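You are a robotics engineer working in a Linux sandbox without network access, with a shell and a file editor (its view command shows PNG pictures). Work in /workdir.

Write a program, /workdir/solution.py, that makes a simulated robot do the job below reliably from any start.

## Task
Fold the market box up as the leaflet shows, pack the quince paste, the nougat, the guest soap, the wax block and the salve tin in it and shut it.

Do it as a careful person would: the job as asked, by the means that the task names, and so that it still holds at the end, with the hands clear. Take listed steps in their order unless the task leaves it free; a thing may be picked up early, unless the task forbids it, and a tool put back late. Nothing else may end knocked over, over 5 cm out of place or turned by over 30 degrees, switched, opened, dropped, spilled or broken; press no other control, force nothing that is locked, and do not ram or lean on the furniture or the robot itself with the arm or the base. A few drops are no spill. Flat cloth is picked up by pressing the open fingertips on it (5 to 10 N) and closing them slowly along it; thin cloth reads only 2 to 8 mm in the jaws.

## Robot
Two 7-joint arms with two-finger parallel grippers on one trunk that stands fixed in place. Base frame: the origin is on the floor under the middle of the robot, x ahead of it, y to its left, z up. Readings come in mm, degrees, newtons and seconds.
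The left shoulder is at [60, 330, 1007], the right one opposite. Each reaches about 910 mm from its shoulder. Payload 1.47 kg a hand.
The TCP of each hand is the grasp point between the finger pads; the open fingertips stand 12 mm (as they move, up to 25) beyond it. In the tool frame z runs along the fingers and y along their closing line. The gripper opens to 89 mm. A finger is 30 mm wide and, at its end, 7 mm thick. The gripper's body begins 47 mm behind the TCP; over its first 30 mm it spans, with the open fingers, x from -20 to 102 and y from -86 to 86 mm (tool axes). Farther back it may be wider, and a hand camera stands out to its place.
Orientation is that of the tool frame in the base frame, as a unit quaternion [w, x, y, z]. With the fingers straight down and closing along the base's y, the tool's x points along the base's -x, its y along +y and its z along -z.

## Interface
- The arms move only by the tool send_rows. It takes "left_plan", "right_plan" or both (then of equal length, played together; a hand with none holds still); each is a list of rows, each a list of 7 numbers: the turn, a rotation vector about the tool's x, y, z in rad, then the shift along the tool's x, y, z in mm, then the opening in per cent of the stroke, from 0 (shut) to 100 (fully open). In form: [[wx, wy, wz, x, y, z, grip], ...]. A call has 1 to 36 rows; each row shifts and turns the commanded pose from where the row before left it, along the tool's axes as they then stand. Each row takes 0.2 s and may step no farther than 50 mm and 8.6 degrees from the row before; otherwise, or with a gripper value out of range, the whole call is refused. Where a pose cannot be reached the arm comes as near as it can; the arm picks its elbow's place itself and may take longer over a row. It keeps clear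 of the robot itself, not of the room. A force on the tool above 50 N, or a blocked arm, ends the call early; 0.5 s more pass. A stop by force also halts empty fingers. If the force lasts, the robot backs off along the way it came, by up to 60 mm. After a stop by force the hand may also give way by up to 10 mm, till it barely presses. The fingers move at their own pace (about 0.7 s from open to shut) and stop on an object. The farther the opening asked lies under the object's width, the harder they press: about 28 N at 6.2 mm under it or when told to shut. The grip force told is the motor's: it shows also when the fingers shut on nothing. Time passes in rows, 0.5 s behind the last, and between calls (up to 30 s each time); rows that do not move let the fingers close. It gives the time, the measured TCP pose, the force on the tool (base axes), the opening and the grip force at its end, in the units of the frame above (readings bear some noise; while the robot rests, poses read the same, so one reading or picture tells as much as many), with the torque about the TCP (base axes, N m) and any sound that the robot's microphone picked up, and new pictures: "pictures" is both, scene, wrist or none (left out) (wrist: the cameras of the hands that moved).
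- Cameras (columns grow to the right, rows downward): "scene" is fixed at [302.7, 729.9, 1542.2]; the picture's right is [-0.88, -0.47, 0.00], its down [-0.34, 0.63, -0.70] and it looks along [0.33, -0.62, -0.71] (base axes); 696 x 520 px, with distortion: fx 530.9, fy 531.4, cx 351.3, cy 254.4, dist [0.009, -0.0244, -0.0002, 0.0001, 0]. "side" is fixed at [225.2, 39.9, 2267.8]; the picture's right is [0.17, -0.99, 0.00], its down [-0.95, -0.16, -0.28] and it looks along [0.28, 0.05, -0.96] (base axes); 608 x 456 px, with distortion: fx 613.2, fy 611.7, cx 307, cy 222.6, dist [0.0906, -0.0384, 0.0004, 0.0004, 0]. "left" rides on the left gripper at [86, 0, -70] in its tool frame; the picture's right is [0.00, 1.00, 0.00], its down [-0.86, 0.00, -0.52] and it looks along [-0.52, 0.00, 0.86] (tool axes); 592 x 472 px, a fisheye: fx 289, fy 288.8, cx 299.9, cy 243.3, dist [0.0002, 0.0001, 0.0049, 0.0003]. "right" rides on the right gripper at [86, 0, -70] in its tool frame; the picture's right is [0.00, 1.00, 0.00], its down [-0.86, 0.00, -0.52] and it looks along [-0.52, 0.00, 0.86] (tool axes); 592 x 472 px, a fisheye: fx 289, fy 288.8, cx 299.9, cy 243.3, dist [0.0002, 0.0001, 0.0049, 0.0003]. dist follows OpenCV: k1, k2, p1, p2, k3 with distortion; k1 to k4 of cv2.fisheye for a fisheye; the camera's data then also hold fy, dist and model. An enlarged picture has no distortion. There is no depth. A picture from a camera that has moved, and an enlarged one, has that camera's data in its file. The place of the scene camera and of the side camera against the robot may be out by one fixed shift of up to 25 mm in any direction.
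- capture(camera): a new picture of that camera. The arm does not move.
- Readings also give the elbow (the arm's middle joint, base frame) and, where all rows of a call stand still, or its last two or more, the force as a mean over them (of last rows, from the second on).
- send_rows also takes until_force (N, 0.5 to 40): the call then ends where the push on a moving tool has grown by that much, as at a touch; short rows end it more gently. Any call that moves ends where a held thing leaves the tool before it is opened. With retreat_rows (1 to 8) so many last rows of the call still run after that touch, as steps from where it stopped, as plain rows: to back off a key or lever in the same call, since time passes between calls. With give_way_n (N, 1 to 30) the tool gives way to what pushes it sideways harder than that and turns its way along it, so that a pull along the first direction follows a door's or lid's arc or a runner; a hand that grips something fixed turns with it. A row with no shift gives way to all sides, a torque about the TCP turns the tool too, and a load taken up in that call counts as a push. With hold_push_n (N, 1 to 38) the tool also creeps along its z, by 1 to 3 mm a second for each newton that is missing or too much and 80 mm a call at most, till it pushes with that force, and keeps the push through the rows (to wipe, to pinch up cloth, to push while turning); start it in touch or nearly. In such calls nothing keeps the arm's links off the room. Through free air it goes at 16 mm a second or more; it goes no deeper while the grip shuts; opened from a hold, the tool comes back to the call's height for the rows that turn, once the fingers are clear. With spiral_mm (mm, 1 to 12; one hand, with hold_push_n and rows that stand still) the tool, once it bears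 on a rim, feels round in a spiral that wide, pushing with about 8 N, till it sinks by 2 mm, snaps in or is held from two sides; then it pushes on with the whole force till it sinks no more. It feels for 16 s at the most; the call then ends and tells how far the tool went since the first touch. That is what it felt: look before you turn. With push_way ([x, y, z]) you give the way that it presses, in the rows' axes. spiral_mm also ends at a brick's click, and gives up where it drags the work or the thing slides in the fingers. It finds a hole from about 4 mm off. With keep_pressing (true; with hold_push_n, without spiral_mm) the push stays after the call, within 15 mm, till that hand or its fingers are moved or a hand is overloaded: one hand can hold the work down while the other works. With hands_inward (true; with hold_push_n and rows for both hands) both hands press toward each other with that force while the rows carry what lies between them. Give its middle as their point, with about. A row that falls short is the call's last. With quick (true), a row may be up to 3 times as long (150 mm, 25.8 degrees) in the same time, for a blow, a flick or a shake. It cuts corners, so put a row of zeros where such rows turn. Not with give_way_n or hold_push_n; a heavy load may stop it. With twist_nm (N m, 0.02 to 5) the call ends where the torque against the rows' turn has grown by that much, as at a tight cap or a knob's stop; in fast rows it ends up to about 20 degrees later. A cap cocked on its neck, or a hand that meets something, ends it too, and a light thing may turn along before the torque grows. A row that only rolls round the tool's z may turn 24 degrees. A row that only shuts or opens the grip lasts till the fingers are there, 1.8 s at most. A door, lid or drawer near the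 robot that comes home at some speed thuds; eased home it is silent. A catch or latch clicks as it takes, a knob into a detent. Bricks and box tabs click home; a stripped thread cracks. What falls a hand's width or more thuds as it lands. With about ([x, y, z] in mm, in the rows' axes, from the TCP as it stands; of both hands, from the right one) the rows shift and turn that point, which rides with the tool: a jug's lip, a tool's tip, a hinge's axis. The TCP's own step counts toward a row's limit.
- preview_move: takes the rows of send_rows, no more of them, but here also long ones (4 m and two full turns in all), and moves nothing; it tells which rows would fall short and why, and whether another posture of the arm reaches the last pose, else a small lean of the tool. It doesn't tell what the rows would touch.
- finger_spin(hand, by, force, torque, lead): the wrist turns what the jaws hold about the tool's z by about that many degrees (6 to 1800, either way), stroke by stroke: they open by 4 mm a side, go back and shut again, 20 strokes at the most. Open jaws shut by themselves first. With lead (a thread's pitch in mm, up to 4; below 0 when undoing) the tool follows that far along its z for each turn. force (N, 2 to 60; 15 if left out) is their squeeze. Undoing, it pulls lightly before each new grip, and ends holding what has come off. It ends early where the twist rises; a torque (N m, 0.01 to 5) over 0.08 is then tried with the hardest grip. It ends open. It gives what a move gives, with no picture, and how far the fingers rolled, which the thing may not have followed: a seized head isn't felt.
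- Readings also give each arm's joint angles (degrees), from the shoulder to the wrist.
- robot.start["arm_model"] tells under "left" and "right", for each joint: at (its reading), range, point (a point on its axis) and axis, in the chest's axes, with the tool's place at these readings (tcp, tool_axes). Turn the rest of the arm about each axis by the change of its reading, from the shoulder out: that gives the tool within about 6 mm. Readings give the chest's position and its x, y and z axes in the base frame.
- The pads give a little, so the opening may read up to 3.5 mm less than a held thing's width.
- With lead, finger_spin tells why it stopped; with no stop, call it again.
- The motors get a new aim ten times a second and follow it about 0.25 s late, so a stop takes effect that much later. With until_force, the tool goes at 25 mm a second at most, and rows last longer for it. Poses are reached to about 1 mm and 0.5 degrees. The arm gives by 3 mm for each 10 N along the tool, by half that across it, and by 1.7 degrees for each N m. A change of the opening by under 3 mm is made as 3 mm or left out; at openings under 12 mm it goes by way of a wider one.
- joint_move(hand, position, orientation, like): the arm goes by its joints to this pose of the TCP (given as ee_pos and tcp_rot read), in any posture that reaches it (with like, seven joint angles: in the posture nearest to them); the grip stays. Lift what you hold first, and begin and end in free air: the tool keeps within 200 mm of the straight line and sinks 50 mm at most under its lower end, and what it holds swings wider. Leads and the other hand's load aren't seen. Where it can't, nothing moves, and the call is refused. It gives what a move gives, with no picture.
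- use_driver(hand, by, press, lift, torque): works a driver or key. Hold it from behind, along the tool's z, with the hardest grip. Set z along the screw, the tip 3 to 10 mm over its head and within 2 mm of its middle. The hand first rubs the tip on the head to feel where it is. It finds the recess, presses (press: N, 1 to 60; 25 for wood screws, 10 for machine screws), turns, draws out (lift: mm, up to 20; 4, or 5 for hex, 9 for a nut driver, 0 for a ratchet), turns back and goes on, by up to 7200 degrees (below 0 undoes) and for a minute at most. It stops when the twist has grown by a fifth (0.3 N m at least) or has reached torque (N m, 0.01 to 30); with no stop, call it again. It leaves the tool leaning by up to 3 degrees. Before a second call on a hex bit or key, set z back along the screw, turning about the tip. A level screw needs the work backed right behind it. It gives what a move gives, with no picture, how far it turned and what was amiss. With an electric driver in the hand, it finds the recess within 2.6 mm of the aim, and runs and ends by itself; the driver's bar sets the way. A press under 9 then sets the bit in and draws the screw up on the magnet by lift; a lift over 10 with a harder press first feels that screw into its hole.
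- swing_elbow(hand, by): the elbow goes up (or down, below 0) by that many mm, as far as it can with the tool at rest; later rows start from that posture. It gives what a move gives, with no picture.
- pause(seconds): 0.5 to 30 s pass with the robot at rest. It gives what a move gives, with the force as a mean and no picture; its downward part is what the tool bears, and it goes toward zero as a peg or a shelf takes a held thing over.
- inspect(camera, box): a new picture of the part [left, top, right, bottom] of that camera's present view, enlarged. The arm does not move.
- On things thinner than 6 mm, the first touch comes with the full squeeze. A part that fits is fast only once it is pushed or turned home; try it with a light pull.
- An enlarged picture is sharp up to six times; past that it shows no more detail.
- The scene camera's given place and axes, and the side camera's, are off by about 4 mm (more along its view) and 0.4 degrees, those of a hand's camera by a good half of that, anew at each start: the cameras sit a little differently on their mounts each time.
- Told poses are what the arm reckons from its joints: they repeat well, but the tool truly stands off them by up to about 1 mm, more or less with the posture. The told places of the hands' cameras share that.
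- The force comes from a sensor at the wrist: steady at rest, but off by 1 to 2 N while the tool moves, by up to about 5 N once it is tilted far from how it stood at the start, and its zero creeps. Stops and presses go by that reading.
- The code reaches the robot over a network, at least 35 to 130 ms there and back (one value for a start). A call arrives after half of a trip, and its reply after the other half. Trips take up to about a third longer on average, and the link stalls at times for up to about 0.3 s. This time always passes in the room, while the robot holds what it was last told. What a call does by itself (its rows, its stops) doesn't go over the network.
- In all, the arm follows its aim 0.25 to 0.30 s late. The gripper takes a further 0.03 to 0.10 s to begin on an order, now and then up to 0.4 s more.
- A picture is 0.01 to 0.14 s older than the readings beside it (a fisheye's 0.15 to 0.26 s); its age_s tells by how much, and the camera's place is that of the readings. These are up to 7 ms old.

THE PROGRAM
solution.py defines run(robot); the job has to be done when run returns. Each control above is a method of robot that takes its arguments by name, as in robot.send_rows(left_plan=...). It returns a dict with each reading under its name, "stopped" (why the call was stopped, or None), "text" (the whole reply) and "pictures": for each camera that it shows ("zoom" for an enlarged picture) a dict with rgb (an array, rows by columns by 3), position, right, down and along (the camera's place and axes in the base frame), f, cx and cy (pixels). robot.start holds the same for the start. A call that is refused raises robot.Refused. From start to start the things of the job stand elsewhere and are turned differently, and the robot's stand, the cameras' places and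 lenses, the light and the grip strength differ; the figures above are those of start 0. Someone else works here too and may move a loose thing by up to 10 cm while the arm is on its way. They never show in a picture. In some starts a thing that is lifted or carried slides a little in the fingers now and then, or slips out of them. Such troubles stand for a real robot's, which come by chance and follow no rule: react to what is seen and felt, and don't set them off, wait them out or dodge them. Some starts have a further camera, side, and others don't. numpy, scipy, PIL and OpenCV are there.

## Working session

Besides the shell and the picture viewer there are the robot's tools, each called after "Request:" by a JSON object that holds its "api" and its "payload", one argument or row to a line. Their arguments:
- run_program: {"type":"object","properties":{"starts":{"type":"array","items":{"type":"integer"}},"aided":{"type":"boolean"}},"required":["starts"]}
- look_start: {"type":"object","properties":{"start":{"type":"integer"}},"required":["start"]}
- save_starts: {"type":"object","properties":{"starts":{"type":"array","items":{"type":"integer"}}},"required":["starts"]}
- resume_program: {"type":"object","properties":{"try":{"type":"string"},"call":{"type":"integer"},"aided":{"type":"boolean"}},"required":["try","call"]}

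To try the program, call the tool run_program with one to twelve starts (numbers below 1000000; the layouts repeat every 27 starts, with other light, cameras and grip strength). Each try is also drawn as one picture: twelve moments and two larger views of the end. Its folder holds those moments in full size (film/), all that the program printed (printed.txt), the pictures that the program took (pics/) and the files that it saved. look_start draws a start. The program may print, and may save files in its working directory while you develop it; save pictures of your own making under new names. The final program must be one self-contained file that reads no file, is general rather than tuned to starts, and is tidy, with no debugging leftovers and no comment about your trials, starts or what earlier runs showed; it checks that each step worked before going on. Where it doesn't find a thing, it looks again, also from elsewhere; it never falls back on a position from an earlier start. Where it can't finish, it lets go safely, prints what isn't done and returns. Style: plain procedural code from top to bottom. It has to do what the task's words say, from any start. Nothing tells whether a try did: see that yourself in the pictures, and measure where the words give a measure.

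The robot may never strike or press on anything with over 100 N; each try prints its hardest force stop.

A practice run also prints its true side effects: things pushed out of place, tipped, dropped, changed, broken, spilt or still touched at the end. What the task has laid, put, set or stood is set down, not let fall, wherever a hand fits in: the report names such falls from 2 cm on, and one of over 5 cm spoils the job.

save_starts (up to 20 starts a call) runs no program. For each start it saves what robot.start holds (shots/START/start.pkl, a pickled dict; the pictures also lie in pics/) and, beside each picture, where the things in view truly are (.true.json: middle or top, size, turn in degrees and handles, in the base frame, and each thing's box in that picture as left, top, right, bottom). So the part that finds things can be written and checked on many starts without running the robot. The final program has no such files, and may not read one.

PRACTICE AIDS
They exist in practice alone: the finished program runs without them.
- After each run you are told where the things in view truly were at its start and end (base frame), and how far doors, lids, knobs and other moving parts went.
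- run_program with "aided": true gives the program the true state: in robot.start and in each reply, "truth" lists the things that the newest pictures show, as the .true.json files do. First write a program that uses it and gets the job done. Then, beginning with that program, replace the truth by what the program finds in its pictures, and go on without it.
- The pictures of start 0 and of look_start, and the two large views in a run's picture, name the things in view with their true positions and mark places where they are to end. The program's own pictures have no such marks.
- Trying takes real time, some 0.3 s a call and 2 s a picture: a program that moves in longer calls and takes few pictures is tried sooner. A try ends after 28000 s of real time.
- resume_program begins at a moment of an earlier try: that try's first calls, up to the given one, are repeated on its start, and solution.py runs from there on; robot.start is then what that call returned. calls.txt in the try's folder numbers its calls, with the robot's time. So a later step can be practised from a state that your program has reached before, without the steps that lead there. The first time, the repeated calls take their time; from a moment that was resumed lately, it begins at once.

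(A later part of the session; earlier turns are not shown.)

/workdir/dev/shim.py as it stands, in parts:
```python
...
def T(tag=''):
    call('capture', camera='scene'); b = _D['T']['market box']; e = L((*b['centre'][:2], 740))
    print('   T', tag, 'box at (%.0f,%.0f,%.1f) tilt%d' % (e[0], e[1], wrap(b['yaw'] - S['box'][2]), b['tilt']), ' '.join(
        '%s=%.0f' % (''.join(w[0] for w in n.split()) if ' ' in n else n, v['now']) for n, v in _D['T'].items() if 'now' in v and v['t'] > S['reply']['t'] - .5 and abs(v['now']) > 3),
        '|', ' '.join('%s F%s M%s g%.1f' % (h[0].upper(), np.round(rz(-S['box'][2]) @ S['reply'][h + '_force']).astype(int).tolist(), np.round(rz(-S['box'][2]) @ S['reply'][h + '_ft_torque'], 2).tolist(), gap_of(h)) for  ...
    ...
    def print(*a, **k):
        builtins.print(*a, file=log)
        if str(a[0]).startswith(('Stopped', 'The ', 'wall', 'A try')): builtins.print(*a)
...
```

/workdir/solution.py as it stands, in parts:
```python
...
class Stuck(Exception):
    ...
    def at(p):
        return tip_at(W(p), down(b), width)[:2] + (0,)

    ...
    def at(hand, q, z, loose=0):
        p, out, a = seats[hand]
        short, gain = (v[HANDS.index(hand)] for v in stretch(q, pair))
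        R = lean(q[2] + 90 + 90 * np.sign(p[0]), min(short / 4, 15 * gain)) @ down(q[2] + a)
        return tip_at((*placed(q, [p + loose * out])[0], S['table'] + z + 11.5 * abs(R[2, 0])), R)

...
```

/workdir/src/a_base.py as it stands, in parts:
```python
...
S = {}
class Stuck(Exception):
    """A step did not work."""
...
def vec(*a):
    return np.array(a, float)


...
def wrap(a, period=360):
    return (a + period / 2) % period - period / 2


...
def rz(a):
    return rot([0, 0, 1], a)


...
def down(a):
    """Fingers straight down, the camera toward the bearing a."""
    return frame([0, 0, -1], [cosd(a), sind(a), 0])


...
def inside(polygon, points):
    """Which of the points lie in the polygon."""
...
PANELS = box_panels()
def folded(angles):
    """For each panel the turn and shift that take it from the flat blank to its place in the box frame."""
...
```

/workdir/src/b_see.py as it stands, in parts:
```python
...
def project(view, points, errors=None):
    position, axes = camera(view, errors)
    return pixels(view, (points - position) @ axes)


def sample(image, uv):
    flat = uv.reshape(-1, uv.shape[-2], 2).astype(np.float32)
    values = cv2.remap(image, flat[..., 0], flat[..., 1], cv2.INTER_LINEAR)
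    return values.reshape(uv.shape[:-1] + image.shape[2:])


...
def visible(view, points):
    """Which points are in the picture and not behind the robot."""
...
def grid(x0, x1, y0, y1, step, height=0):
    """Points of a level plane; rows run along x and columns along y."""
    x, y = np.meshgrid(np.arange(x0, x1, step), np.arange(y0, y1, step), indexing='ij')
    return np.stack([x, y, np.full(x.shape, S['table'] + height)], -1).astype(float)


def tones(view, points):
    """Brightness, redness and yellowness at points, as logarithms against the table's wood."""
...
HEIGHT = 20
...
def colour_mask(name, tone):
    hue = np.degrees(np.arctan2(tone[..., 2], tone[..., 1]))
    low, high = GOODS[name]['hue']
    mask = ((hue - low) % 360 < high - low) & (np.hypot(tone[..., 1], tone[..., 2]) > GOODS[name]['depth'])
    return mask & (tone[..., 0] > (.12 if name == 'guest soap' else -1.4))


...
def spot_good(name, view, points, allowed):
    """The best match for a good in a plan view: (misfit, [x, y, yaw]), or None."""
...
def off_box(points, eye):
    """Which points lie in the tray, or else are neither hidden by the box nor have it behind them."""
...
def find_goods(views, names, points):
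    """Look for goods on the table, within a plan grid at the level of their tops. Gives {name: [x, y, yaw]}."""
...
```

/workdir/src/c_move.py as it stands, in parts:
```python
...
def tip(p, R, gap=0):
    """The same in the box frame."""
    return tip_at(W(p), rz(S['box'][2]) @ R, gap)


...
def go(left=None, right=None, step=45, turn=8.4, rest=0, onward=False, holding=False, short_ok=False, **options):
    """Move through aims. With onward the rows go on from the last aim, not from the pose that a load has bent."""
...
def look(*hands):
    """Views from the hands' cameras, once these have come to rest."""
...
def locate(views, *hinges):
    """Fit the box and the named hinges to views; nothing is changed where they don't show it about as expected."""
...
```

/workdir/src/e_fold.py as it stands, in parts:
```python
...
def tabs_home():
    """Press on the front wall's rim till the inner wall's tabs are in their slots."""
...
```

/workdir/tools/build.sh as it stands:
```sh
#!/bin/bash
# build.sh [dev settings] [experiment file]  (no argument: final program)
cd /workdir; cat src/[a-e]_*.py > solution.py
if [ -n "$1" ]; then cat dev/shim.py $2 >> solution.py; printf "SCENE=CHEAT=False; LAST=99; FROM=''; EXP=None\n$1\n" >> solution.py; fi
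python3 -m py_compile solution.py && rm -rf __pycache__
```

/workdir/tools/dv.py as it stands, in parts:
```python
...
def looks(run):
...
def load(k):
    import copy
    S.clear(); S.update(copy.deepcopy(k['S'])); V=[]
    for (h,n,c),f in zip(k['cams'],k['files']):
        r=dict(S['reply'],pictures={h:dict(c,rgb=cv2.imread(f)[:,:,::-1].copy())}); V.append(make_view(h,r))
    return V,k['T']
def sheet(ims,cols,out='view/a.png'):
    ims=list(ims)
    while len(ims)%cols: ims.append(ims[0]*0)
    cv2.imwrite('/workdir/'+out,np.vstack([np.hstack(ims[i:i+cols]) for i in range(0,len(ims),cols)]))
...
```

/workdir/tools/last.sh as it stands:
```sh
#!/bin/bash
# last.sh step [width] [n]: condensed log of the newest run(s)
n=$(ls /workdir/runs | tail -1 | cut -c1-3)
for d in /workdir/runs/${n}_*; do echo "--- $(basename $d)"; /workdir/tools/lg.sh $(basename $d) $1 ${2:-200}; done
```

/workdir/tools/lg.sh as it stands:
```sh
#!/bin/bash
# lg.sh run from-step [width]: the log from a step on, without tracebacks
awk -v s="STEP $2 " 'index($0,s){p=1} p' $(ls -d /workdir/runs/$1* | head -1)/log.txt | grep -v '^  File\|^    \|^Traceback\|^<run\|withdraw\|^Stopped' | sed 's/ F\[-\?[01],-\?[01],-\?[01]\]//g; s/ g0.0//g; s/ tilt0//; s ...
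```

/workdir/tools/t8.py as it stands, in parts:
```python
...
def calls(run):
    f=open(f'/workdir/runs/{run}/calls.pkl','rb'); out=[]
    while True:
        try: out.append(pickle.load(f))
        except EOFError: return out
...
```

```bash
cd /workdir && sed -n '143,148p' runs/052_start9/calls.txt | cut -c1-150; sed -n '184,197p' runs/052_start13/calls.txt | cut -c1-150; python3 - <<'E'
import pickle, numpy as np
f=open('runs/052_start13/calls.pkl','rb')
while True:
    try: n,name,kw,q0,r=pickle.load(f)
    except EOFError: break
    if n in (191,192,193,194,195,205,206,207,208):
        print(n, name, {k:(len(v) if 'plan' in k else v) for k,v in kw.items()})
        for h in ('left','right'):
            print('   ',h, r[h+'_ee_pos'], r[h+'_force'], r[h+'_ft_torque'], r[h+'_joint angles'], r[h+'_elbow'])
        if n==195: print(r['text'][:700])
E
```

```text
143 223.9 s send_rows
144 224.9 s send_rows
145 225.2 s capture
146 225.3 s capture
147 226.9 s send_rows
148 227.9 s send_rows
184 300.9 s joint_move
185 302.3 s joint_move
186 302.7 s capture
187 302.8 s capture
188 302.9 s capture
189 307.3 s send_rows
190 308.6 s pause
191 310.4 s send_rows
192 312.7 s send_rows
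193 313.9 s send_rows
194 315.0 s send_rows
195 316.8 s send_rows
196 317.8 s send_rows
197 319.6 s send_rows
191 send_rows {'left_plan': 2}
    left [670.5, 211.0, 771.2] [-0.2, 0.6, 0.3] [-0.04, -0.01, 0.03] [-38.1, 61.4, 50.3, 89.6, -4.1, 47.4, -94.7] [300.1, 467.1, 1118.1]
    right [593.0, 57.2, 886.3] [0.7, -0.3, 0.1] [0.04, 0.11, 0.05] [22.4, 32.8, 10.4, 91.1, 20.9, 45.3, 109.5] [242.8, -244.0, 1224.9]
192 send_rows {'right_plan': 8}
    left [670.4, 211.5, 770.2] [0.3, 2.3, 0.4] [-0.08, 0.04, 0.0] [-38.1, 61.5, 50.3, 89.5, -4.1, 47.4, -94.7] [300.1, 467.0, 1116.9]
    right [657.3, 56.7, 777.5] [-2.2, -1.1, 11.8] [-0.09, 0.47, 0.08] [21.7, 53.6, 9.4, 74.0, 20.2, 42.5, 104.8] [305.1, -223.0, 1139.0]
193 send_rows {'hold_push_n': 22, 'keep_pressing': True, 'push_way': [0.4108706071166636, 0.0019531152287956544, 0.9116915758898332], 'right_plan': 3}
    left [670.3, 211.1, 770.4] [0.3, 2.7, 0.4] [-0.01, 0.04, 0.0] [-38.0, 61.5, 50.2, 89.6, -4.1, 47.4, -94.6] [300.1, 467.0, 1116.9]
    right [658.0, 57.5, 771.2] [-3.9, -1.6, 14.9] [-0.12, 0.45, 0.03] [21.8, 54.5, 9.5, 73.6, 20.3, 42.0, 104.7] [306.0, -222.0, 1135.1]
194 send_rows {'hold_push_n': 22, 'keep_pressing': True, 'push_way': [0.4108706071166636, 0.0019531152287956544, 0.9116915758898332], 'right_plan': 2}
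    left [670.3, 211.3, 770.0] [0.7, 3.4, -4.8] [0.07, 0.03, 0.01] [-37.9, 61.4, 50.1, 89.6, -4.2, 47.3, -94.5] [300.0, 466.2, 1117.9]
    right [658.3, 57.5, 770.7] [-4.9, -2.4, 20.4] [-0.15, 0.6, 0.04] [21.7, 54.6, 9.5, 73.5, 20.4, 42.0, 104.6] [307.2, -221.8, 1134.0]
195 send_rows {'left_plan': 17}
    left [670.4, 204.6, 782.8] [0.4, 0.9, -0.1] [0.05, 0.06, -0.05] [-32.5, 55.2, 44.1, 90.1, 2.5, 47.6, -68.3] [301.1, 439.8, 1143.2]
    right [660.2, 56.9, 769.8] [-1.1, 0.2, 2.0] [-0.08, -0.06, -0.03] [21.8, 54.8, 9.3, 73.3, 20.5, 41.9, 104.9] [307.0, -221.7, 1133.0]
t: 316.8
left_ee_pos: [670.4, 204.6, 782.8]
left_tcp_rot: [0.274, 0.804, -0.504, 0.157]
left_force: [0.4, 0.9, -0.1]
left_ft_torque: [0.05, 0.06, -0.05]
left_finger_gap: 0.0
left_gripper_force: 15.5
left_joint angles: [-32.5, 55.2, 44.1, 90.1, 2.5, 47.6, -68.3]
left_elbow: [301.1, 439.8, 1143.2]
right_ee_pos: [660.2, 56.9, 769.8]
right_tcp_rot: [0.153, -0.675, 0.707, 0.145]
right_force: [-1.1, 0.2, 2.0]
right_ft_torque: [-0.08, -0.06, -0.03]
right_finger_gap: 48.3
right_gripper_force: 4.4
right_joint angles: [21.8, 54.8, 9.3, 73.3, 20.5, 41.9, 104.9]
right_elbow: [307.0, -221.7, 1133.0]
left joints allow a turn about the tool's z of: [130.0, -270.0]
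chest position: [-0.3, -0.1, 1007.0]
chest
205 send_rows {'right_plan': 8}
    left [678.1, 188.5, 770.2] [0.0, 1.2, -0.7] [0.0, -0.01, 0.02] [-32.3, 63.5, 48.4, 82.4, -3.5, 52.8, -97.3] [316.1, 445.2, 1106.9]
    right [650.9, 34.5, 769.5] [-0.5, -0.4, 3.3] [-0.08, 0.1, 0.05] [21.9, 50.0, 7.4, 81.8, 24.1, 37.6, 104.8] [297.0, -228.0, 1155.0]
206 send_rows {'hold_push_n': 22, 'keep_pressing': True, 'push_way': [0.4085917241627496, 0.00017193844603632935, 0.912717247225493], 'right_plan': 3}
    left [677.8, 188.2, 770.8] [0.3, 1.3, 0.4] [0.02, -0.01, 0.02] [-32.3, 63.4, 48.4, 82.4, -3.5, 52.8, -97.2] [316.1, 445.2, 1106.9]
    right [652.3, 34.9, 767.8] [-5.6, -4.2, 18.7] [-0.17, 0.55, 0.11] [21.8, 50.7, 7.4, 80.9, 24.1, 38.1, 104.7] [299.1, -226.9, 1152.2]
207 send_rows {'hold_push_n': 22, 'keep_pressing': True, 'push_way': [0.4085917241627496, 0.00017193844603632935, 0.912717247225493], 'right_plan': 2}
    left [677.8, 188.2, 770.9] [0.1, 1.5, 0.5] [0.01, -0.02, 0.03] [-32.3, 63.4, 48.4, 82.4, -3.5, 52.8, -97.3] [316.1, 445.2, 1106.9]
    right [652.3, 34.9, 767.9] [-5.0, -3.6, 20.6] [-0.13, 0.58, 0.1] [21.7, 50.6, 7.5, 81.1, 24.3, 37.9, 104.5] [299.0, -228.0, 1152.9]
208 send_rows {'left_plan': 17}
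    left [669.9, 115.7, 774.9] [0.3, 0.3, 2.7] [-0.09, 0.05, 0.01] [2.4, 47.4, 17.4, 84.0, 1.5, 47.9, 6.6] [308.9, 304.1, 1169.0]
    right [652.3, 34.9, 767.8] [-5.1, -3.4, 21.4] [-0.13, 0.61, 0.13] [21.7, 50.6, 7.5, 81.0, 24.3, 37.8, 104.5] [299.0, -228.0, 1152.9]
```

```bash
cd /workdir && cat > dev/x1.py <<'E'
def exp():
    locate(look('right'))
    R = down(0)
    def P(z, gap=0, y=-67.8, x=48): return tip((x, y, z), R, gap)
    T('start')
    go(right=[P(60, 30), P(16, 30)]); go(right=P(16), rest=2); T('pinched')
    go(right=P(13.5), rest=1, onward=True); T('preload')
    go(right=[P(13, 13), P(12, 13)], rest=1, onward=True); T('13')
    go(right=[P(12, 30), P(80, 30)], onward=True); T('open')
    print(tabs_home()); T('pressed')
    raise Stuck('end')
E
tools/build.sh "SCENE=True; FROM='052_start9'; EXP=(4, exp)" dev/x1.py
```

```text
(no output)
```

Request:
{"api": "resume_program", "payload": {
  "try": "052_start9",
  "call": 145,
  "aided": true
}}

```text
start 9: the program ran to its end; ended at 248 s after 24 calls; force stops 0; side effects: none; picture: runs/053_start9/film.png
truly, at the start (base frame, mm): market box middle [629.0, 61.0, 741.0], turned 12.0 degrees; quince paste middle [844.0, -217.0, 750.0], turned -97.0 degrees; market box inside top [628.0, 62.0, 742.0], turned 12.0 degrees; nougat middle [632.0, -215.0, 750.0], turned 166.0 degrees; guest soap middle [762.0, -254.0, 750.0], turned 81.0 degrees; wax block middle [677.0, 453.0, 750.0], turned 51.0 degrees; salve tin middle [782.0, 305.0, 750.0], turned 178.0 degrees; market box left lid wing middle [490.0, 226.0, 741.0], turned to 0.0 degrees (shut 90.0, open 0.0); market box left back ear middle [500.0, 131.0, 741.0], turned to 0.0 degrees (shut 90.0, open 0.0);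 market box lid middle [589.0, 244.0, 741.0], turned to -0.0 degrees (shut 90.0, open 0.0); market box lid flap middle [571.0, 329.0, 741.0], turned to 0.0 degrees (shut 90.0, open 0.0); market box back wall middle [609.0, 155.0, 741.0], turned to -0.0 degrees (shut 90.0, open 0.0); market box left side middle [519.0, 37.0, 741.0], turned to -0.0 degrees (shut 90.0, open 0.0); market box right lid wing middle [688.0, 268.0, 741.0], turned to 0.0 degrees (shut 90.0, open 0.0)
truly, at the end (base frame, mm): market box middle [537.0, -9.0, 741.0], turned -89.0 degrees; quince paste middle [844.0, -217.0, 750.0], turned -97.0 degrees; market box inside top [538.0, -9.0, 743.0], turned -89.0 degrees; nougat middle [643.0, -247.0, 750.0], turned -172.0 degrees; guest soap middle [762.0, -254.0, 750.0], turned 81.0 degrees; wax block middle [677.0, 453.0, 750.0], turned 51.0 degrees; salve tin middle [782.0, 305.0, 750.0], turned 178.0 degrees; market box right side middle [538.0, -96.0, 767.0], turned to 88.9 degrees (shut 90.0, open 0.0); market box right front ear middle [470.0, -68.0, 767.0], turned to 89.6 degrees (shut 90.0, open 0.0); market box left side middle [535.0, 77.0, 767.0], turned to 90.1 degrees (shut 90.0, open 0.0); market box left front ear middle [467.0, 46.0, 766.0], turned to 89.6 degrees (shut 90.0, open 0.0); market box wall top middle [468.0, -11.0, 792.0], turned to 82.9 degrees (shut 90.0, open 0.0); market box right back ear middle [607.0, -67.0, 767.0], turned to 87.0 degrees (shut 90.0, open 0.0); market box front wall middle [466.0, -11.0, 766.0], turned to 89.5 degrees (shut 90.0, open 0.0); market box inner wall middle [472.0, -11.0, 767.0], turned to 96.3 degrees (shut 90.0, open 0.0); market box left back ear middle [604.0, 51.0, 767.0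], turned to 87.2 degrees (shut 90.0, open 0.0)
truly, parts that move: market box left lid wing turns from 90 (shut) to 0 (open) degrees: 0 at the start, -0.1 to 1.4 on the way, 1.4 at the end; market box left back ear turns from 90 (shut) to 0 (open) degrees: 0 at the start, -4 to 167.9 on the way, 87.2 at the end; market box lid turns from 90 (shut) to 0 (open) degrees: -0 at the start, -0.1 to 0.1 on the way, -0 at the end; market box lid flap turns from 90 (shut) to 0 (open) degrees: 0 at the start, 0 to 0 on the way, 0 at the end; market box back wall turns from 90 (shut) to 0 (open) degrees: -0 at the start, -0.8 to 0.9 on the way, -0.5 at the end; market box left side turns from 90 (shut) to 0 (open) degrees: -0 at the start, -0.6 to 138.2 on the way, 90.1 at the end; market box right lid wing turns from 90 (shut) to 0 (open) degrees: 0 at the start, 0 to 1.4 on the way, 1.3 at the end; market box inner wall turns from 90 (shut) to 0 (open) degrees: -0 at the start, -0.1 to 108.5 on the way, 96.3 at the end
Stopped: end. Not done: experiment, folding up the back wall, folding the lid's flap, folding the lid's wings, setting the box back on the table, packing the goods, shutting the box.
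wall 77 sim 248
```

```bash
cd /workdir; tools/last.sh 4 200
```

```text
--- 053_start9
==== STEP 4 exp after call 145  wall 0
   fit @exp L0 0.80 [536.9, -11.0, -89.3] z739.8 moved [0.2, -0.7, -0.2] err(1.1,0.9,-0.3) inner=107/95 rim=71/85
   T start box at (-1,-1,0.3) lbe=87 ls=90 inner=107 rim=71 lfe=90 front=90 rfe=90 rs=88 | L M[-0.11,0.02,0.01] g2.6 R M[-0.06,-0.04,-0.02] g29.4
#149 227s exp R[47,-67,16] g29.4 
#150 228s exp R[48,-69,15] F[-2,1,0] g8.0 
   T pinched box at (-0,-1,0.3) lbe=87 ls=90 inner=108 rim=72 lfe=90 front=90 rfe=90 rs=88 | L M[-0.0,-0.06,0.02] g2.6 R F[-2,1,0] M[-0.08,0.0,0.08] g8.0
#152 229s exp R[48,-68,15] F[0,-1,4] g8.0 
   T preload box at (-1,-1,0.3) lbe=87 ls=90 inner=108 rim=72 lfe=90 front=90 rfe=90 rs=88 | L F[2,0,-1] M[0.1,-0.0,-0.01] g2.6 R F[0,-1,4] M[-0.05,-0.06,0.06] g8.0
#154 231s exp R[48,-68,11] g12.8 
   T 13 box at (-1,-1,0.3) lbe=87 ls=90 inner=104 rim=76 lfe=90 front=90 rfe=90 rs=89 | L M[0.0,0.03,0.01] g2.6 R M[-0.02,-0.09,-0.01] g12.8
#156 232s exp R[49,-69,79] g29.4 
   T open box at (-1,-1,0.3) lbe=87 ls=90 inner=103 rim=76 lfe=90 front=90 rfe=90 rs=89 | L M[-0.04,0.08,0.03] g2.6 R M[-0.06,-0.03,-0.02] g29.4
#158 234s tabs_home R[39,-68,80] 
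#159 235s tabs_home R[30,-68,62] 
#160 236s tabs_home R[29,-67,55] F[0,-1,2] heard: click, click | row 5 (right hand): touch
#161 237s tabs_home R[50,-77,89] 
   fit @tabs_home L1 0.83 [537.7, -10.8, -89.1] z739.8 moved [0.8, 0.3, 0.2] err(1.8,0.7,-0.1) 
True
   T pressed box at (-2,-1,0.1) lbe=87 ls=90 inner=96 rim=83 lfe=90 front=90 rfe=90 rs=89 | L M[-0.13,0.05,0.01] g2.6 R M[0.01,0.05,-0.01]
wall 77 sim 248
```

```bash
cd /workdir && for r in 052_start2 052_start20; do echo "--- $r"; tools/lg.sh $r 9 130 | awk '/STEP 10/{exit} {print}' | grep 'see L\|fit\|left the\|lost\|A try\|shift\|STEP\|set_down' | sed 's/#[0-9]* //; s/row . (.* hand): //; s/   //' | cut -c1-150; done
```

```text
--- 052_start2
==== STEP 9 pack_goods after call 235  wall 1263
see L29 qu[482, -310, 32] err(0.5,-0.6,1) z750
fit @pack_good L30 0.64 [495.2, 53.6, -89.8] z739.9 moved [-0.6, 0.4, 0.4] err(-0.6,0.2,0.2) 
410s set_down R[39,-27,9] g35.9 row 13 (right hand): touch
see L31 qu[468, 15, 90] err(1.8,-0.0,0) z752
see L32 no[602, -262, 107] err(-0.3,-0.7,0) z750
fit @pack_good L33 0.83 [494.8, 52.2, -90.3] z739.9 moved [-0.4, -1.5, -0.5] err(0.8,0.8,-0.3) 
434s set_down R[-40,-27,9] g34.0 row 13 (right hand): touch
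see L34 no[467, 91, 90] err(0.4,-0.9,-0) z752
see L35 wa[500, 379, -3] err(1.6,1.2,1) z750
fit @pack_good L36 0.70 [492.3, 52.3, -90.0] z739.9 moved [-2.5, 0.1, 0.3] err(0.7,-1.7,-0.0) 
457s set_down L[-51,24,14] g41.1 J1=148 row 13 (left hand): touch
see L37 wa[516, 106, 2] err(-1.2,-0.1,3) z752
see L38 sa[557, 548, 0] err(0.8,-0.6,6) z750
fit @pack_good L39 0.83 [491.8, 53.4, -89.9] z739.9 moved [-0.5, 1.1, 0.1] err(-0.4,-2.2,0.1) 
480s set_down L[52,25,14] g45.5 J1=164 row 13 (left hand): touch
see L40 sa[515, 3, 1] err(-1.0,2.0,4) z752
see L41 guest soap NONE
see L43 guest soap NONE
see L45 guest soap NONE
see L47 gu[679, -291, 24] err(-2.0,0.3,-0) z750
fit @pack_good L48 0.80 [494.4, 51.8, -90.2] z739.9 moved [2.6, -1.6, -0.3] err(1.2,0.4,-0.2) 
534s set_down R[0,30,12] g55.9 row 13 (right hand): touch
see L49 gu[524, 48, 0] err(0.4,-8.1,0) z752
see L50 qu[461, 15, 91] err(0.2,0.3,-1) z752 no[466, 94, 90] err(-0.9,1.2,0) z752 tilt0 wa[515, 106, 5] err(-1.8,0.5,6) z752 ti
--- 052_start20
==== STEP 9 pack_goods after call 248  wall 1313
see L34 qu[633, -321, 1] err(1.3,0.3,0) z750
fit @pack_good L35 0.72 [598.0, -7.5, -89.8] z740.1 moved [0.5, 1.8, 0.3] err(-0.5,-0.0,0.2) 
415s set_down R[40,-27,9] g36.0 row 13 (right hand): touch
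see L36 qu[571, -50, 89] err(-0.2,-0.1,-1) z752
see L37 no[726, -389, 97] err(0.4,-0.9,0) z750
fit @pack_good L38 0.89 [597.9, -7.9, -90.0] z740.1 moved [-0.0, -0.3, -0.2] err(-0.1,-0.1,0.0) 
443s set_down R[-38,-27,9] g33.9 row 13 (right hand): touch
see L39 no[570, 29, 90] err(-0.9,-0.7,-0) z752
see L40 wa[704, 375, 32] err(2.5,-0.9,-2) z750
fit @pack_good L41 0.76 [597.5, -8.6, -89.9] z740.1 moved [-0.4, -0.7, 0.1] err(0.6,-0.5,0.1) 
466s set_down L[-52,25,9] g41.5 row 13 (left hand): touch
see L42 wa[624, 45, -1] err(0.8,-0.5,-2) z752
see L43 sa[834, 275, 2] err(1.0,-1.2,-5) z750
483s shift_good L[-289,107,14] g45.5 
484s set_down L[-288,108,7] g45.5 touch
485s shift_good L[-288,107,10] g59.2 
486s shift_good L[-289,107,62] g59.2 
see L44 sa[705, 280, -2] err(1.0,-0.4,-3) z750
see L45 sa[706, 280, -2] err(1.5,-0.3,-3) z750
fit @pack_good L46 0.86 [598.1, -8.1, -89.7] z740.1 moved [0.6, 0.5, 0.2] err(0.1,0.1,0.3) 
504s set_down L[52,25,14] g45.2 row 13 (left hand): touch
see L47 sa[623, -57, 0] err(0.0,0.8,-1) z752
see L48 gu[778, -293, 69] err(-2.4,1.5,1) z750
519s shift_good R[288,104,13] g56.3 
520s set_down R[288,105,7] g56.3 touch
521s shift_good R[288,104,10] g69.9 
522s shift_good R[288,104,66] g69.9 
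see L49 gu[707, -295, 92] err(0.4,1.2,-0) z750
see L50 gu[706, -295, 92] err(-0.8,0.9,0) z750
fit @pack_good L51 0.88 [597.7, -7.9, -90.1] z740.1 moved [-0.3, 0.2, -0.4] err(-0.1,-0.3,-0.1) 
540s set_down R[-1,31,9] g56.0 row 13 (right hand): touch
see L52 gu[631, -10, 0] err(1.9,-2.8,-1) z752
see L53 qu[570, -50, 90] err(0.1,1.1,0) z752 no[564, 31, 90] err(0.3,1.5,0) z752 tilt0 wa[623, 47, 61] err(0.1,1.6,0) z752 tilt
```

```bash
cd /workdir && cat tools/dv.py | head -60; grep -n 'L41\|L43\|L45\|L47' runs/052_start2/log.txt | head; python3 - <<'E'
import pickle
L=pickle.load(open('runs/052_start2/looks.pkl','rb'))
for i in (41,43,45,47): print(i,[(h,n) for h,n,_ in L[i]['cams']], L[i]['S']['goods'].get('guest soap'))
E
ls runs/052_start2/pics | sed -n '1,6p'
```

```text
import sys,pickle,json,glob,time,numpy as np,cv2
for f in sorted(glob.glob('/workdir/src/[a-e]_*.py')): exec(compile(open(f).read(),f,'exec'))
def truth(s):
    T={}
    for f in glob.glob(f'/workdir/shots/{s}/pics/*.true.json'):
        for t in json.load(open(f))['things']: T[t['name']]=t
    return T
def fresh():
    S.clear(); S.update({'table':740.,'table doubt':15,'mount':{h:np.zeros(6) for h in HANDS},'angles':{}})
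def start(s):
    fresh(); st=pickle.load(open(f'/workdir/shots/{s}/start.pkl','rb')); S['reply']=st
    return [make_view(h,st) for h in HANDS],truth(s)
def draw(view,names=PANELS,k=2):
    im=cv2.resize(view['rgb'][:,:,::-1],None,fx=k,fy=k,interpolation=cv2.INTER_CUBIC)
    cs,_=cv2.findContours(cv2.resize(view['clear'],None,fx=k,fy=k),0,1); cv2.drawContours(im,cs,-1,(255,0,0),1)
    ch=model_edges(view,S['angles'],names)
    if ch:
        for u in project(view,place_edges(ch,S['angles'],S['box'],S['table'])[0]): cv2.circle(im,tuple(np.round(((u+.5)*k-.5)*8).astype(int)),8,(0,0,255),-1,16,3)
    return im
def looks(run):
    d=glob.glob('/workdir/runs/%s*'%run)[0]; LK=pickle.load(open(d+'/looks.pkl','rb'))
    pics={}
    for f in glob.glob(d+'/pics/*.json'):
        if 'true' in f or 'scene' in f or 'side' in f or 'zoom' in f: continue
        pics.setdefault(tuple(np.round(json.load(open(f))['position'],1)),[]).append(f[:-4]+'png')
    for k in LK:
        k['files']=[]
        for h,n,c in k['cams']:
            fs=sorted(pics[tuple(np.round(c['position'],1))]); k['files'].append(fs[0])
            if len(fs)>1: pics[tuple(np.round(c['position'],1))]=fs[1:]
    return LK
def load(k):
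    import copy
    S.clear(); S.update(copy.deepcopy(k['S'])); V=[]
    for (h,n,c),f in zip(k['cams'],k['files']):
        r=dict(S['reply'],pictures={h:dict(c,rgb=cv2.imread(f)[:,:,::-1].copy())}); V.append(make_view(h,r))
    return V,k['T']
def sheet(ims,cols,out='view/a.png'):
    ims=list(ims)
    while len(ims)%cols: ims.append(ims[0]*0)
    cv2.imwrite('/workdir/'+out,np.vstack([np.hstack(ims[i:i+cols]) for i in range(0,len(ims),cols)]))
def boxerr(T):
    b=T['market box']; e=rz(-b['yaw'])@vec(*(S['box'][:2]-b['centre'][:2]),0); return vec(e[0],e[1],wrap(S['box'][2]-b['yaw'])).round(1)
272:   see L41 guest soap NONE
276:   see L43 guest soap NONE
280:   see L45 guest soap NONE
284:   see L47 gu[679, -291, 24] err(-2.0,0.3,-0) z750 tilt0
41 [('right', 291)] [ 680.05739014 -292.61980021   24.38189223]
43 [('right', 297)] [ 681.09940609 -290.72196728   24.28756399]
45 [('right', 304)] [ 680.75615752 -290.30266927   24.07665875]
47 [('right', 310)] [ 680.72002865 -290.64452418   24.34687199]
000_left.json
000_left.png
000_right.json
000_right.png
000_scene.json
000_scene.png
```

```bash
cd /workdir && cat > tools/t10.py <<'E'
import sys; sys.path.insert(0,'/workdir/tools')
exec(open('/workdir/tools/dv.py').read())
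LK=looks(sys.argv[1]); name=sys.argv[2]; ims=[]
for i in map(int,sys.argv[3:]):
    V,T=load(LK[i]); v=V[0]; x,y=T[name]['centre'][:2]
    pts=grid(x-70,x+70,y-70,y+70,.5,HEIGHT); tone=tones(v,pts); seen=visible(v,pts)
    rgb=sample(v['rgb'],project(v,pts))[...,::-1]
    m=colour_mask(name,tone)
    P=grid(x-140,x+140,y-140,y+140,1.25,HEIGHT)
    print(i, spot_good(name,v,P,off_box(P,v['position'])), v['wood'].round(2), np.percentile(-tone[110:170,110:170,1:].sum(-1),[15,50,85]).round(2), np.median(tone[110:170,110:170].reshape(-1,3),0).round(2))
    ims.append(np.vstack([cv2.resize(v['rgb'][...,::-1],(280,223)),rgb,np.dstack([m*255*seen,m*255,(m|~seen)*255]).astype(np.uint8)]))
sheet(ims,len(ims))
E
python3 tools/t10.py 052_start2 'guest soap' 41 43 45 47
```

```text
41 None [4.4  4.25 4.03] [0.37 0.37 0.37] [-4.25 -0.14 -0.22]
43 None [4.14 4.06 3.95] [0.19 0.19 0.19] [-4.06 -0.08 -0.11]
45 None [4.6  4.52 4.39] [0.21 0.21 0.21] [-4.52 -0.08 -0.13]
47 None [4.14 4.01 3.89] [0.25 0.25 0.25] [-4.01 -0.12 -0.12]
```

View /workdir/view/a.png

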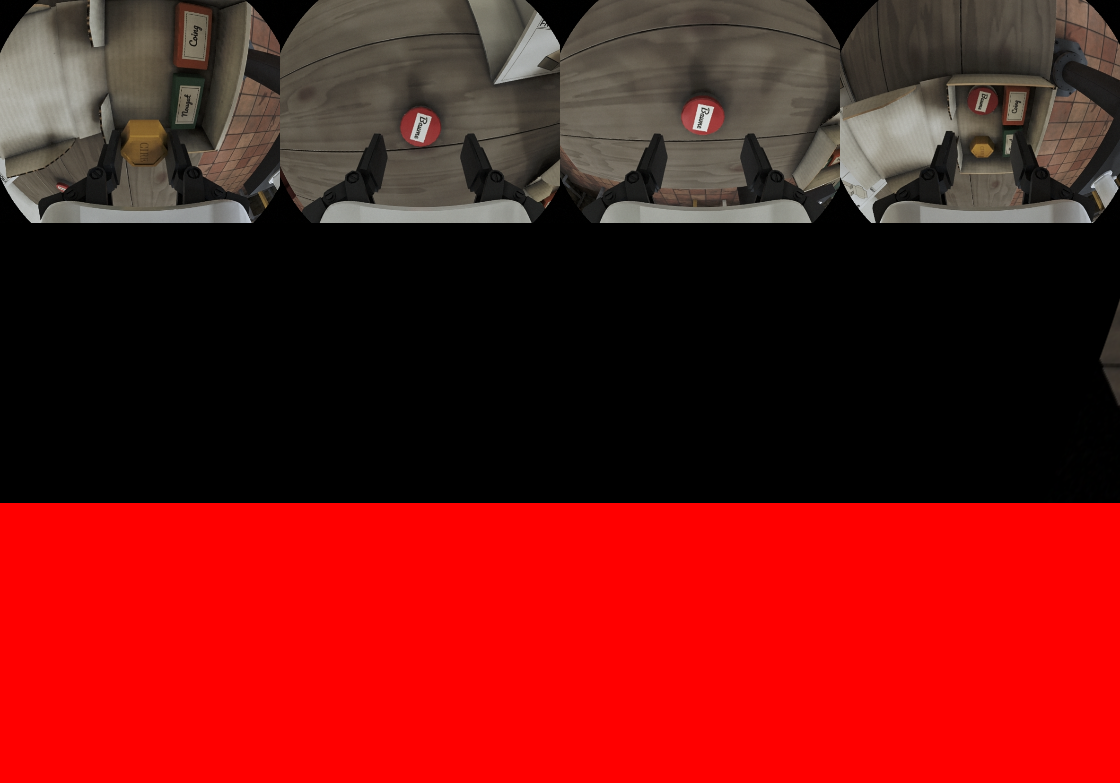

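```bash
cd /workdir && sed -i "s#d=glob.glob('/workdir/runs/%s\*'%run)\[0\]#d=sorted(glob.glob('/workdir/runs/%s*'%run))[0]#" tools/dv.py && python3 tools/t10.py 052_start2 'guest soap' 41 43 45 47
```

```text
41 (np.float64(3.570325835861903), array([ 677.77016961, -288.55351207,   30.92063449])) [4.79 4.66 4.43] [0.4  0.47 0.48] [ 0.39 -0.22 -0.25]
43 (np.float64(3.683260013958018), array([ 678.69383662, -289.31481771,   26.27353884])) [4.74 4.61 4.38] [0.4  0.47 0.48] [ 0.41 -0.22 -0.25]
45 (np.float64(3.685551783762185), array([ 678.1882387 , -287.92258614,   17.76902827])) [4.67 4.52 4.29] [0.42 0.49 0.5 ] [ 0.46 -0.23 -0.26]
47 (np.float64(3.4817024315234284), array([ 678.62902564, -289.89413403,   23.31562869])) [4.69 4.56 4.32] [0.42 0.48 0.5 ] [ 0.48 -0.23 -0.25]
```

View /workdir/view/a.png

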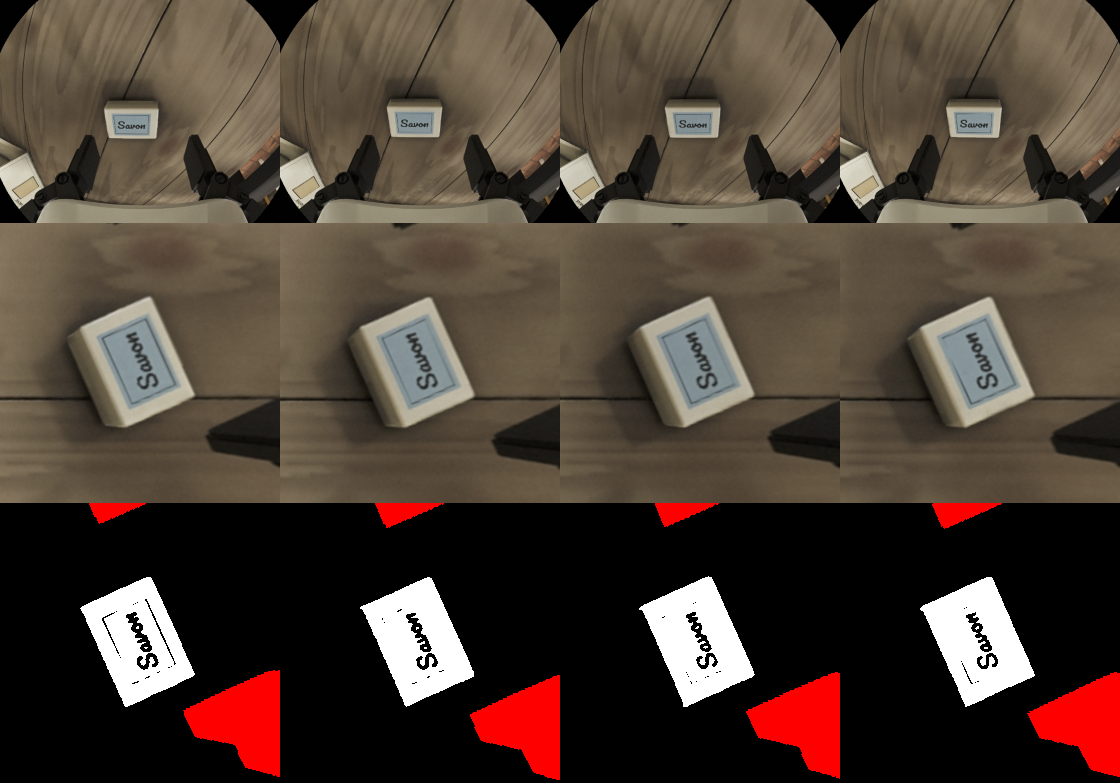

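```bash
cd /workdir && cat > tools/t11.py <<'E'
exec(open('/workdir/tools/dv.py').read())
import os
name='guest soap'
for run in ['051_start0','051_start9','051_start13','051_start20','052_start2','052_start4','052_start5','052_start9','052_start13','052_start20']:
    LK=looks(run); rows=[]; acc=[]
    for i,k in enumerate(LK):
        t=k['T'].get(name)
        if not t or t['t']<k['S']['reply']['t']-1.5 or t['centre'][2]>755: continue
        V,T=load(k)
        for v in V:
            loc=grid(-34,34,-26,26,.5,t['centre'][2]+10-S['table']); pts=loc@rz(t['yaw']).T+(*t['centre'][:2],0)
            if not visible(v,pts).all(): continue
            try: tone=tones(v,pts)
            except Stuck: continue
            blue=-tone[...,1:].sum(-1); d=np.linalg.norm(v['position']-t['centre'])
            lab=blue[68-30:68+30,52-18:52+18]
            white=np.r_[blue[68-52:68-47,30:74].ravel(),blue[68+47:68+52,30:74].ravel()]
            allp=grid(330,1000,-600,700,3,HEIGHT); at=tones(v,allp); ok=visible(v,allp)&(np.hypot(allp[...,0]-t['centre'][0],allp[...,1]-t['centre'][1])>45)&(at[...,0]>0)
            rest=np.sort(-at[...,1:].sum(-1)[ok])[::-1]
            if np.median(lab)>.2: rows.append((d,np.median(lab),np.median(white),rest[40] if len(rest)>40 else 0,np.median(tone[68-30:68+30,52-18:52+18,0])))
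            if d<200: acc.append(blue)
    r=np.array(rows)
    print(run,len(r),'label %.2f..%.2f white %.2f..%.2f rest(360mm2) ..%.2f bright %.2f..%.2f'%(r[:,1].min(),r[:,1].max(),r[:,2].min(),r[:,2].max(),r[:,3].max(),r[:,4].min(),r[:,4].max()), 'far label', r[r[:,0]>350,1].round(2)[:6])
    if acc:
        m=np.median(acc,0); th=(r[:,1].mean()+r[:,2].mean())/2; b=m>th; xs=np.flatnonzero(b.mean(1)>.3); ys=np.flatnonzero(b.mean(0)>.3)
        print('    label extent',xs.min()/2-34,xs.max()/2-34,ys.min()/2-26,ys.max()/2-26)
E
python3 tools/t11.py
```

```text
051_start0 11 label 0.20..0.49 white 0.20..0.31 rest(360mm2) ..0.61 bright 0.47..0.81 far label [0.44 0.43 0.43 0.43 0.41]
    label extent -21.0 18.5 -14.0 14.0
051_start9 7 label 0.46..0.49 white 0.16..0.24 rest(360mm2) ..0.35 bright 0.45..0.64 far label [0.46 0.47 0.48 0.47 0.49 0.48]
051_start13 10 label 0.43..0.49 white 0.17..0.33 rest(360mm2) ..0.51 bright 0.35..0.53 far label [0.43 0.49 0.45 0.49 0.49 0.48]
051_start20 6 label 0.44..0.47 white 0.20..0.23 rest(360mm2) ..0.31 bright 0.39..0.58 far label [0.45 0.44 0.47 0.45 0.47 0.47]
052_start2 18 label 0.30..0.49 white -0.05..0.30 rest(360mm2) ..0.46 bright -0.82..0.93 far label [0.48 0.44 0.46 0.44 0.43 0.46]
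    label extent -18.5 21.0 -13.5 14.5
052_start4 14 label 0.25..0.50 white 0.04..0.27 rest(360mm2) ..0.45 bright -0.84..0.99 far label [0.47 0.48 0.48 0.46 0.46 0.41]
    label extent -20.5 19.0 -13.5 14.5
052_start5 11 label 0.22..0.50 white 0.22..0.34 rest(360mm2) ..0.35 bright 0.40..0.77 far label [0.46 0.45 0.45 0.44]
    label extent -19.0 21.0 -14.0 14.5
052_start9 5 label 0.47..0.48 white 0.17..0.24 rest(360mm2) ..0.37 bright 0.48..0.64 far label [0.47 0.47 0.47 0.48 0.48]
052_start13 25 label 0.28..0.54 white 0.12..0.32 rest(360mm2) ..0.41 bright -0.84..0.95 far label [0.43 0.5  0.47 0.48 0.44 0.46]
    label extent -20.5 20.0 -14.5 14.0
052_start20 13 label 0.27..0.49 white 0.04..0.23 rest(360mm2) ..0.39 bright -0.66..0.80 far label [0.46 0.46 0.47 0.46 0.47]
    label extent -20.5 19.0 -14.0 14.0
```

```bash
cd /workdir && cp -r src /tmp/src_052 && cat > tools/t12.py <<'E'
exec(open('/workdir/tools/dv.py').read())
if len(sys.argv)>1: exec(sys.argv[1])
name='guest soap'; tot=[0,0,0]; errs=[]
for run in ['051_start0','051_start2','051_start4','051_start9','051_start13','051_start20','052_start2','052_start4','052_start5','052_start9','052_start13','052_start20']:
    LK=looks(run); out=''; last=None
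    for i,k in enumerate(LK):
        t=k['T'].get(name)
        if not t or k['step'] in('shut_box','fold_ears','fold_front','fold_sides'): continue
        fresh_=t['t']>k['S']['reply']['t']-1.5
        if t['centre'][2]>755: continue
        V,T=load(k)
        if 'edge' not in S: S.update({q:LK[-1]['S'][q] for q in('edge',)}); S['box']=vec(*T['market box']['centre'][:2],T['market box']['yaw']) if 'market box' in T else S['box']
        for v in V:
            pts=grid(-28,28,-20,20,4,t['centre'][2]+10-S['table'])@rz(t['yaw']).T+(*t['centre'][:2],0)
            vis=visible(v,pts).all() and np.linalg.norm(v['position']-t['centre'])<520
            if vis and 'back' in S['angles']:
                lp=L(pts); 
                for n_,(R_,t_) in folded(S['angles']).items():
                    a,b=(L(v['position'])-t_)@R_,(lp-t_)@R_; c=a[2]/(a[2]-b[...,2]+1e-9)
                    if ((c>0)&(c<1)&inside(PANELS[n_][3],a+c[...,None]*(b-a))).any(): vis=False
            try: f=find_goods([v],[name],grid(330,1000,-600,700,2,HEIGHT)).get(name)
            except Stuck: continue
            if f is None:
                if vis and fresh_: out+=' L%d miss'%i; tot[1]+=1
            else:
                e=np.linalg.norm(f[:2]-t['centre'][:2]); a=abs(wrap(f[2]-t['yaw'],180))
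                if e>25: out+=' L%d FALSE(%d,%d)'%(i,*f[:2]); tot[2]+=1
                else:
                    tot[0]+=1; errs.append((np.linalg.norm(v['position']-t['centre']),e,a))
                    if e>6 or a>12: out+=' L%d e%.0f/%.0f'%(i,e,a)
    print(run,out)
e=np.array(errs); print('found/missed/false',tot,'near',np.percentile(e[e[:,0]<220,1:],[50,90,100],0).round(1).tolist(),'far',np.percentile(e[e[:,0]>=220,1:],[50,90,100],0).round(1).tolist())
E
time python3 tools/t12.py
```

```text
051_start0  L37 FALSE(530,4) L39 miss L41 miss L42 miss L43 e7/3
051_start2 
051_start4 
051_start9  L6 miss
051_start13  L0 e9/0 L7 miss L8 miss L9 miss
051_start20 
052_start2  L41 miss L43 miss L45 miss L47 miss L49 e6/0
052_start4  L40 e8/1 L41 e7/2
052_start5  L30 miss L36 FALSE(463,78) L39 miss L42 e8/3
052_start9 
052_start13  L0 e9/0 L1 e6/1 L6 miss L7 miss L9 miss L10 miss L11 miss L28 miss L43 miss L48 miss
052_start20  L12 FALSE(622,77) L17 miss
found/missed/false [101, 22, 3] near [[2.7, 0.7], [5.3, 2.4], [7.6, 5.4]] far [[2.7, 0.8], [5.7, 2.4], [8.7, 3.6]]
real	2m15.575s
user	1m58.432s
sys	0m18.257s
```

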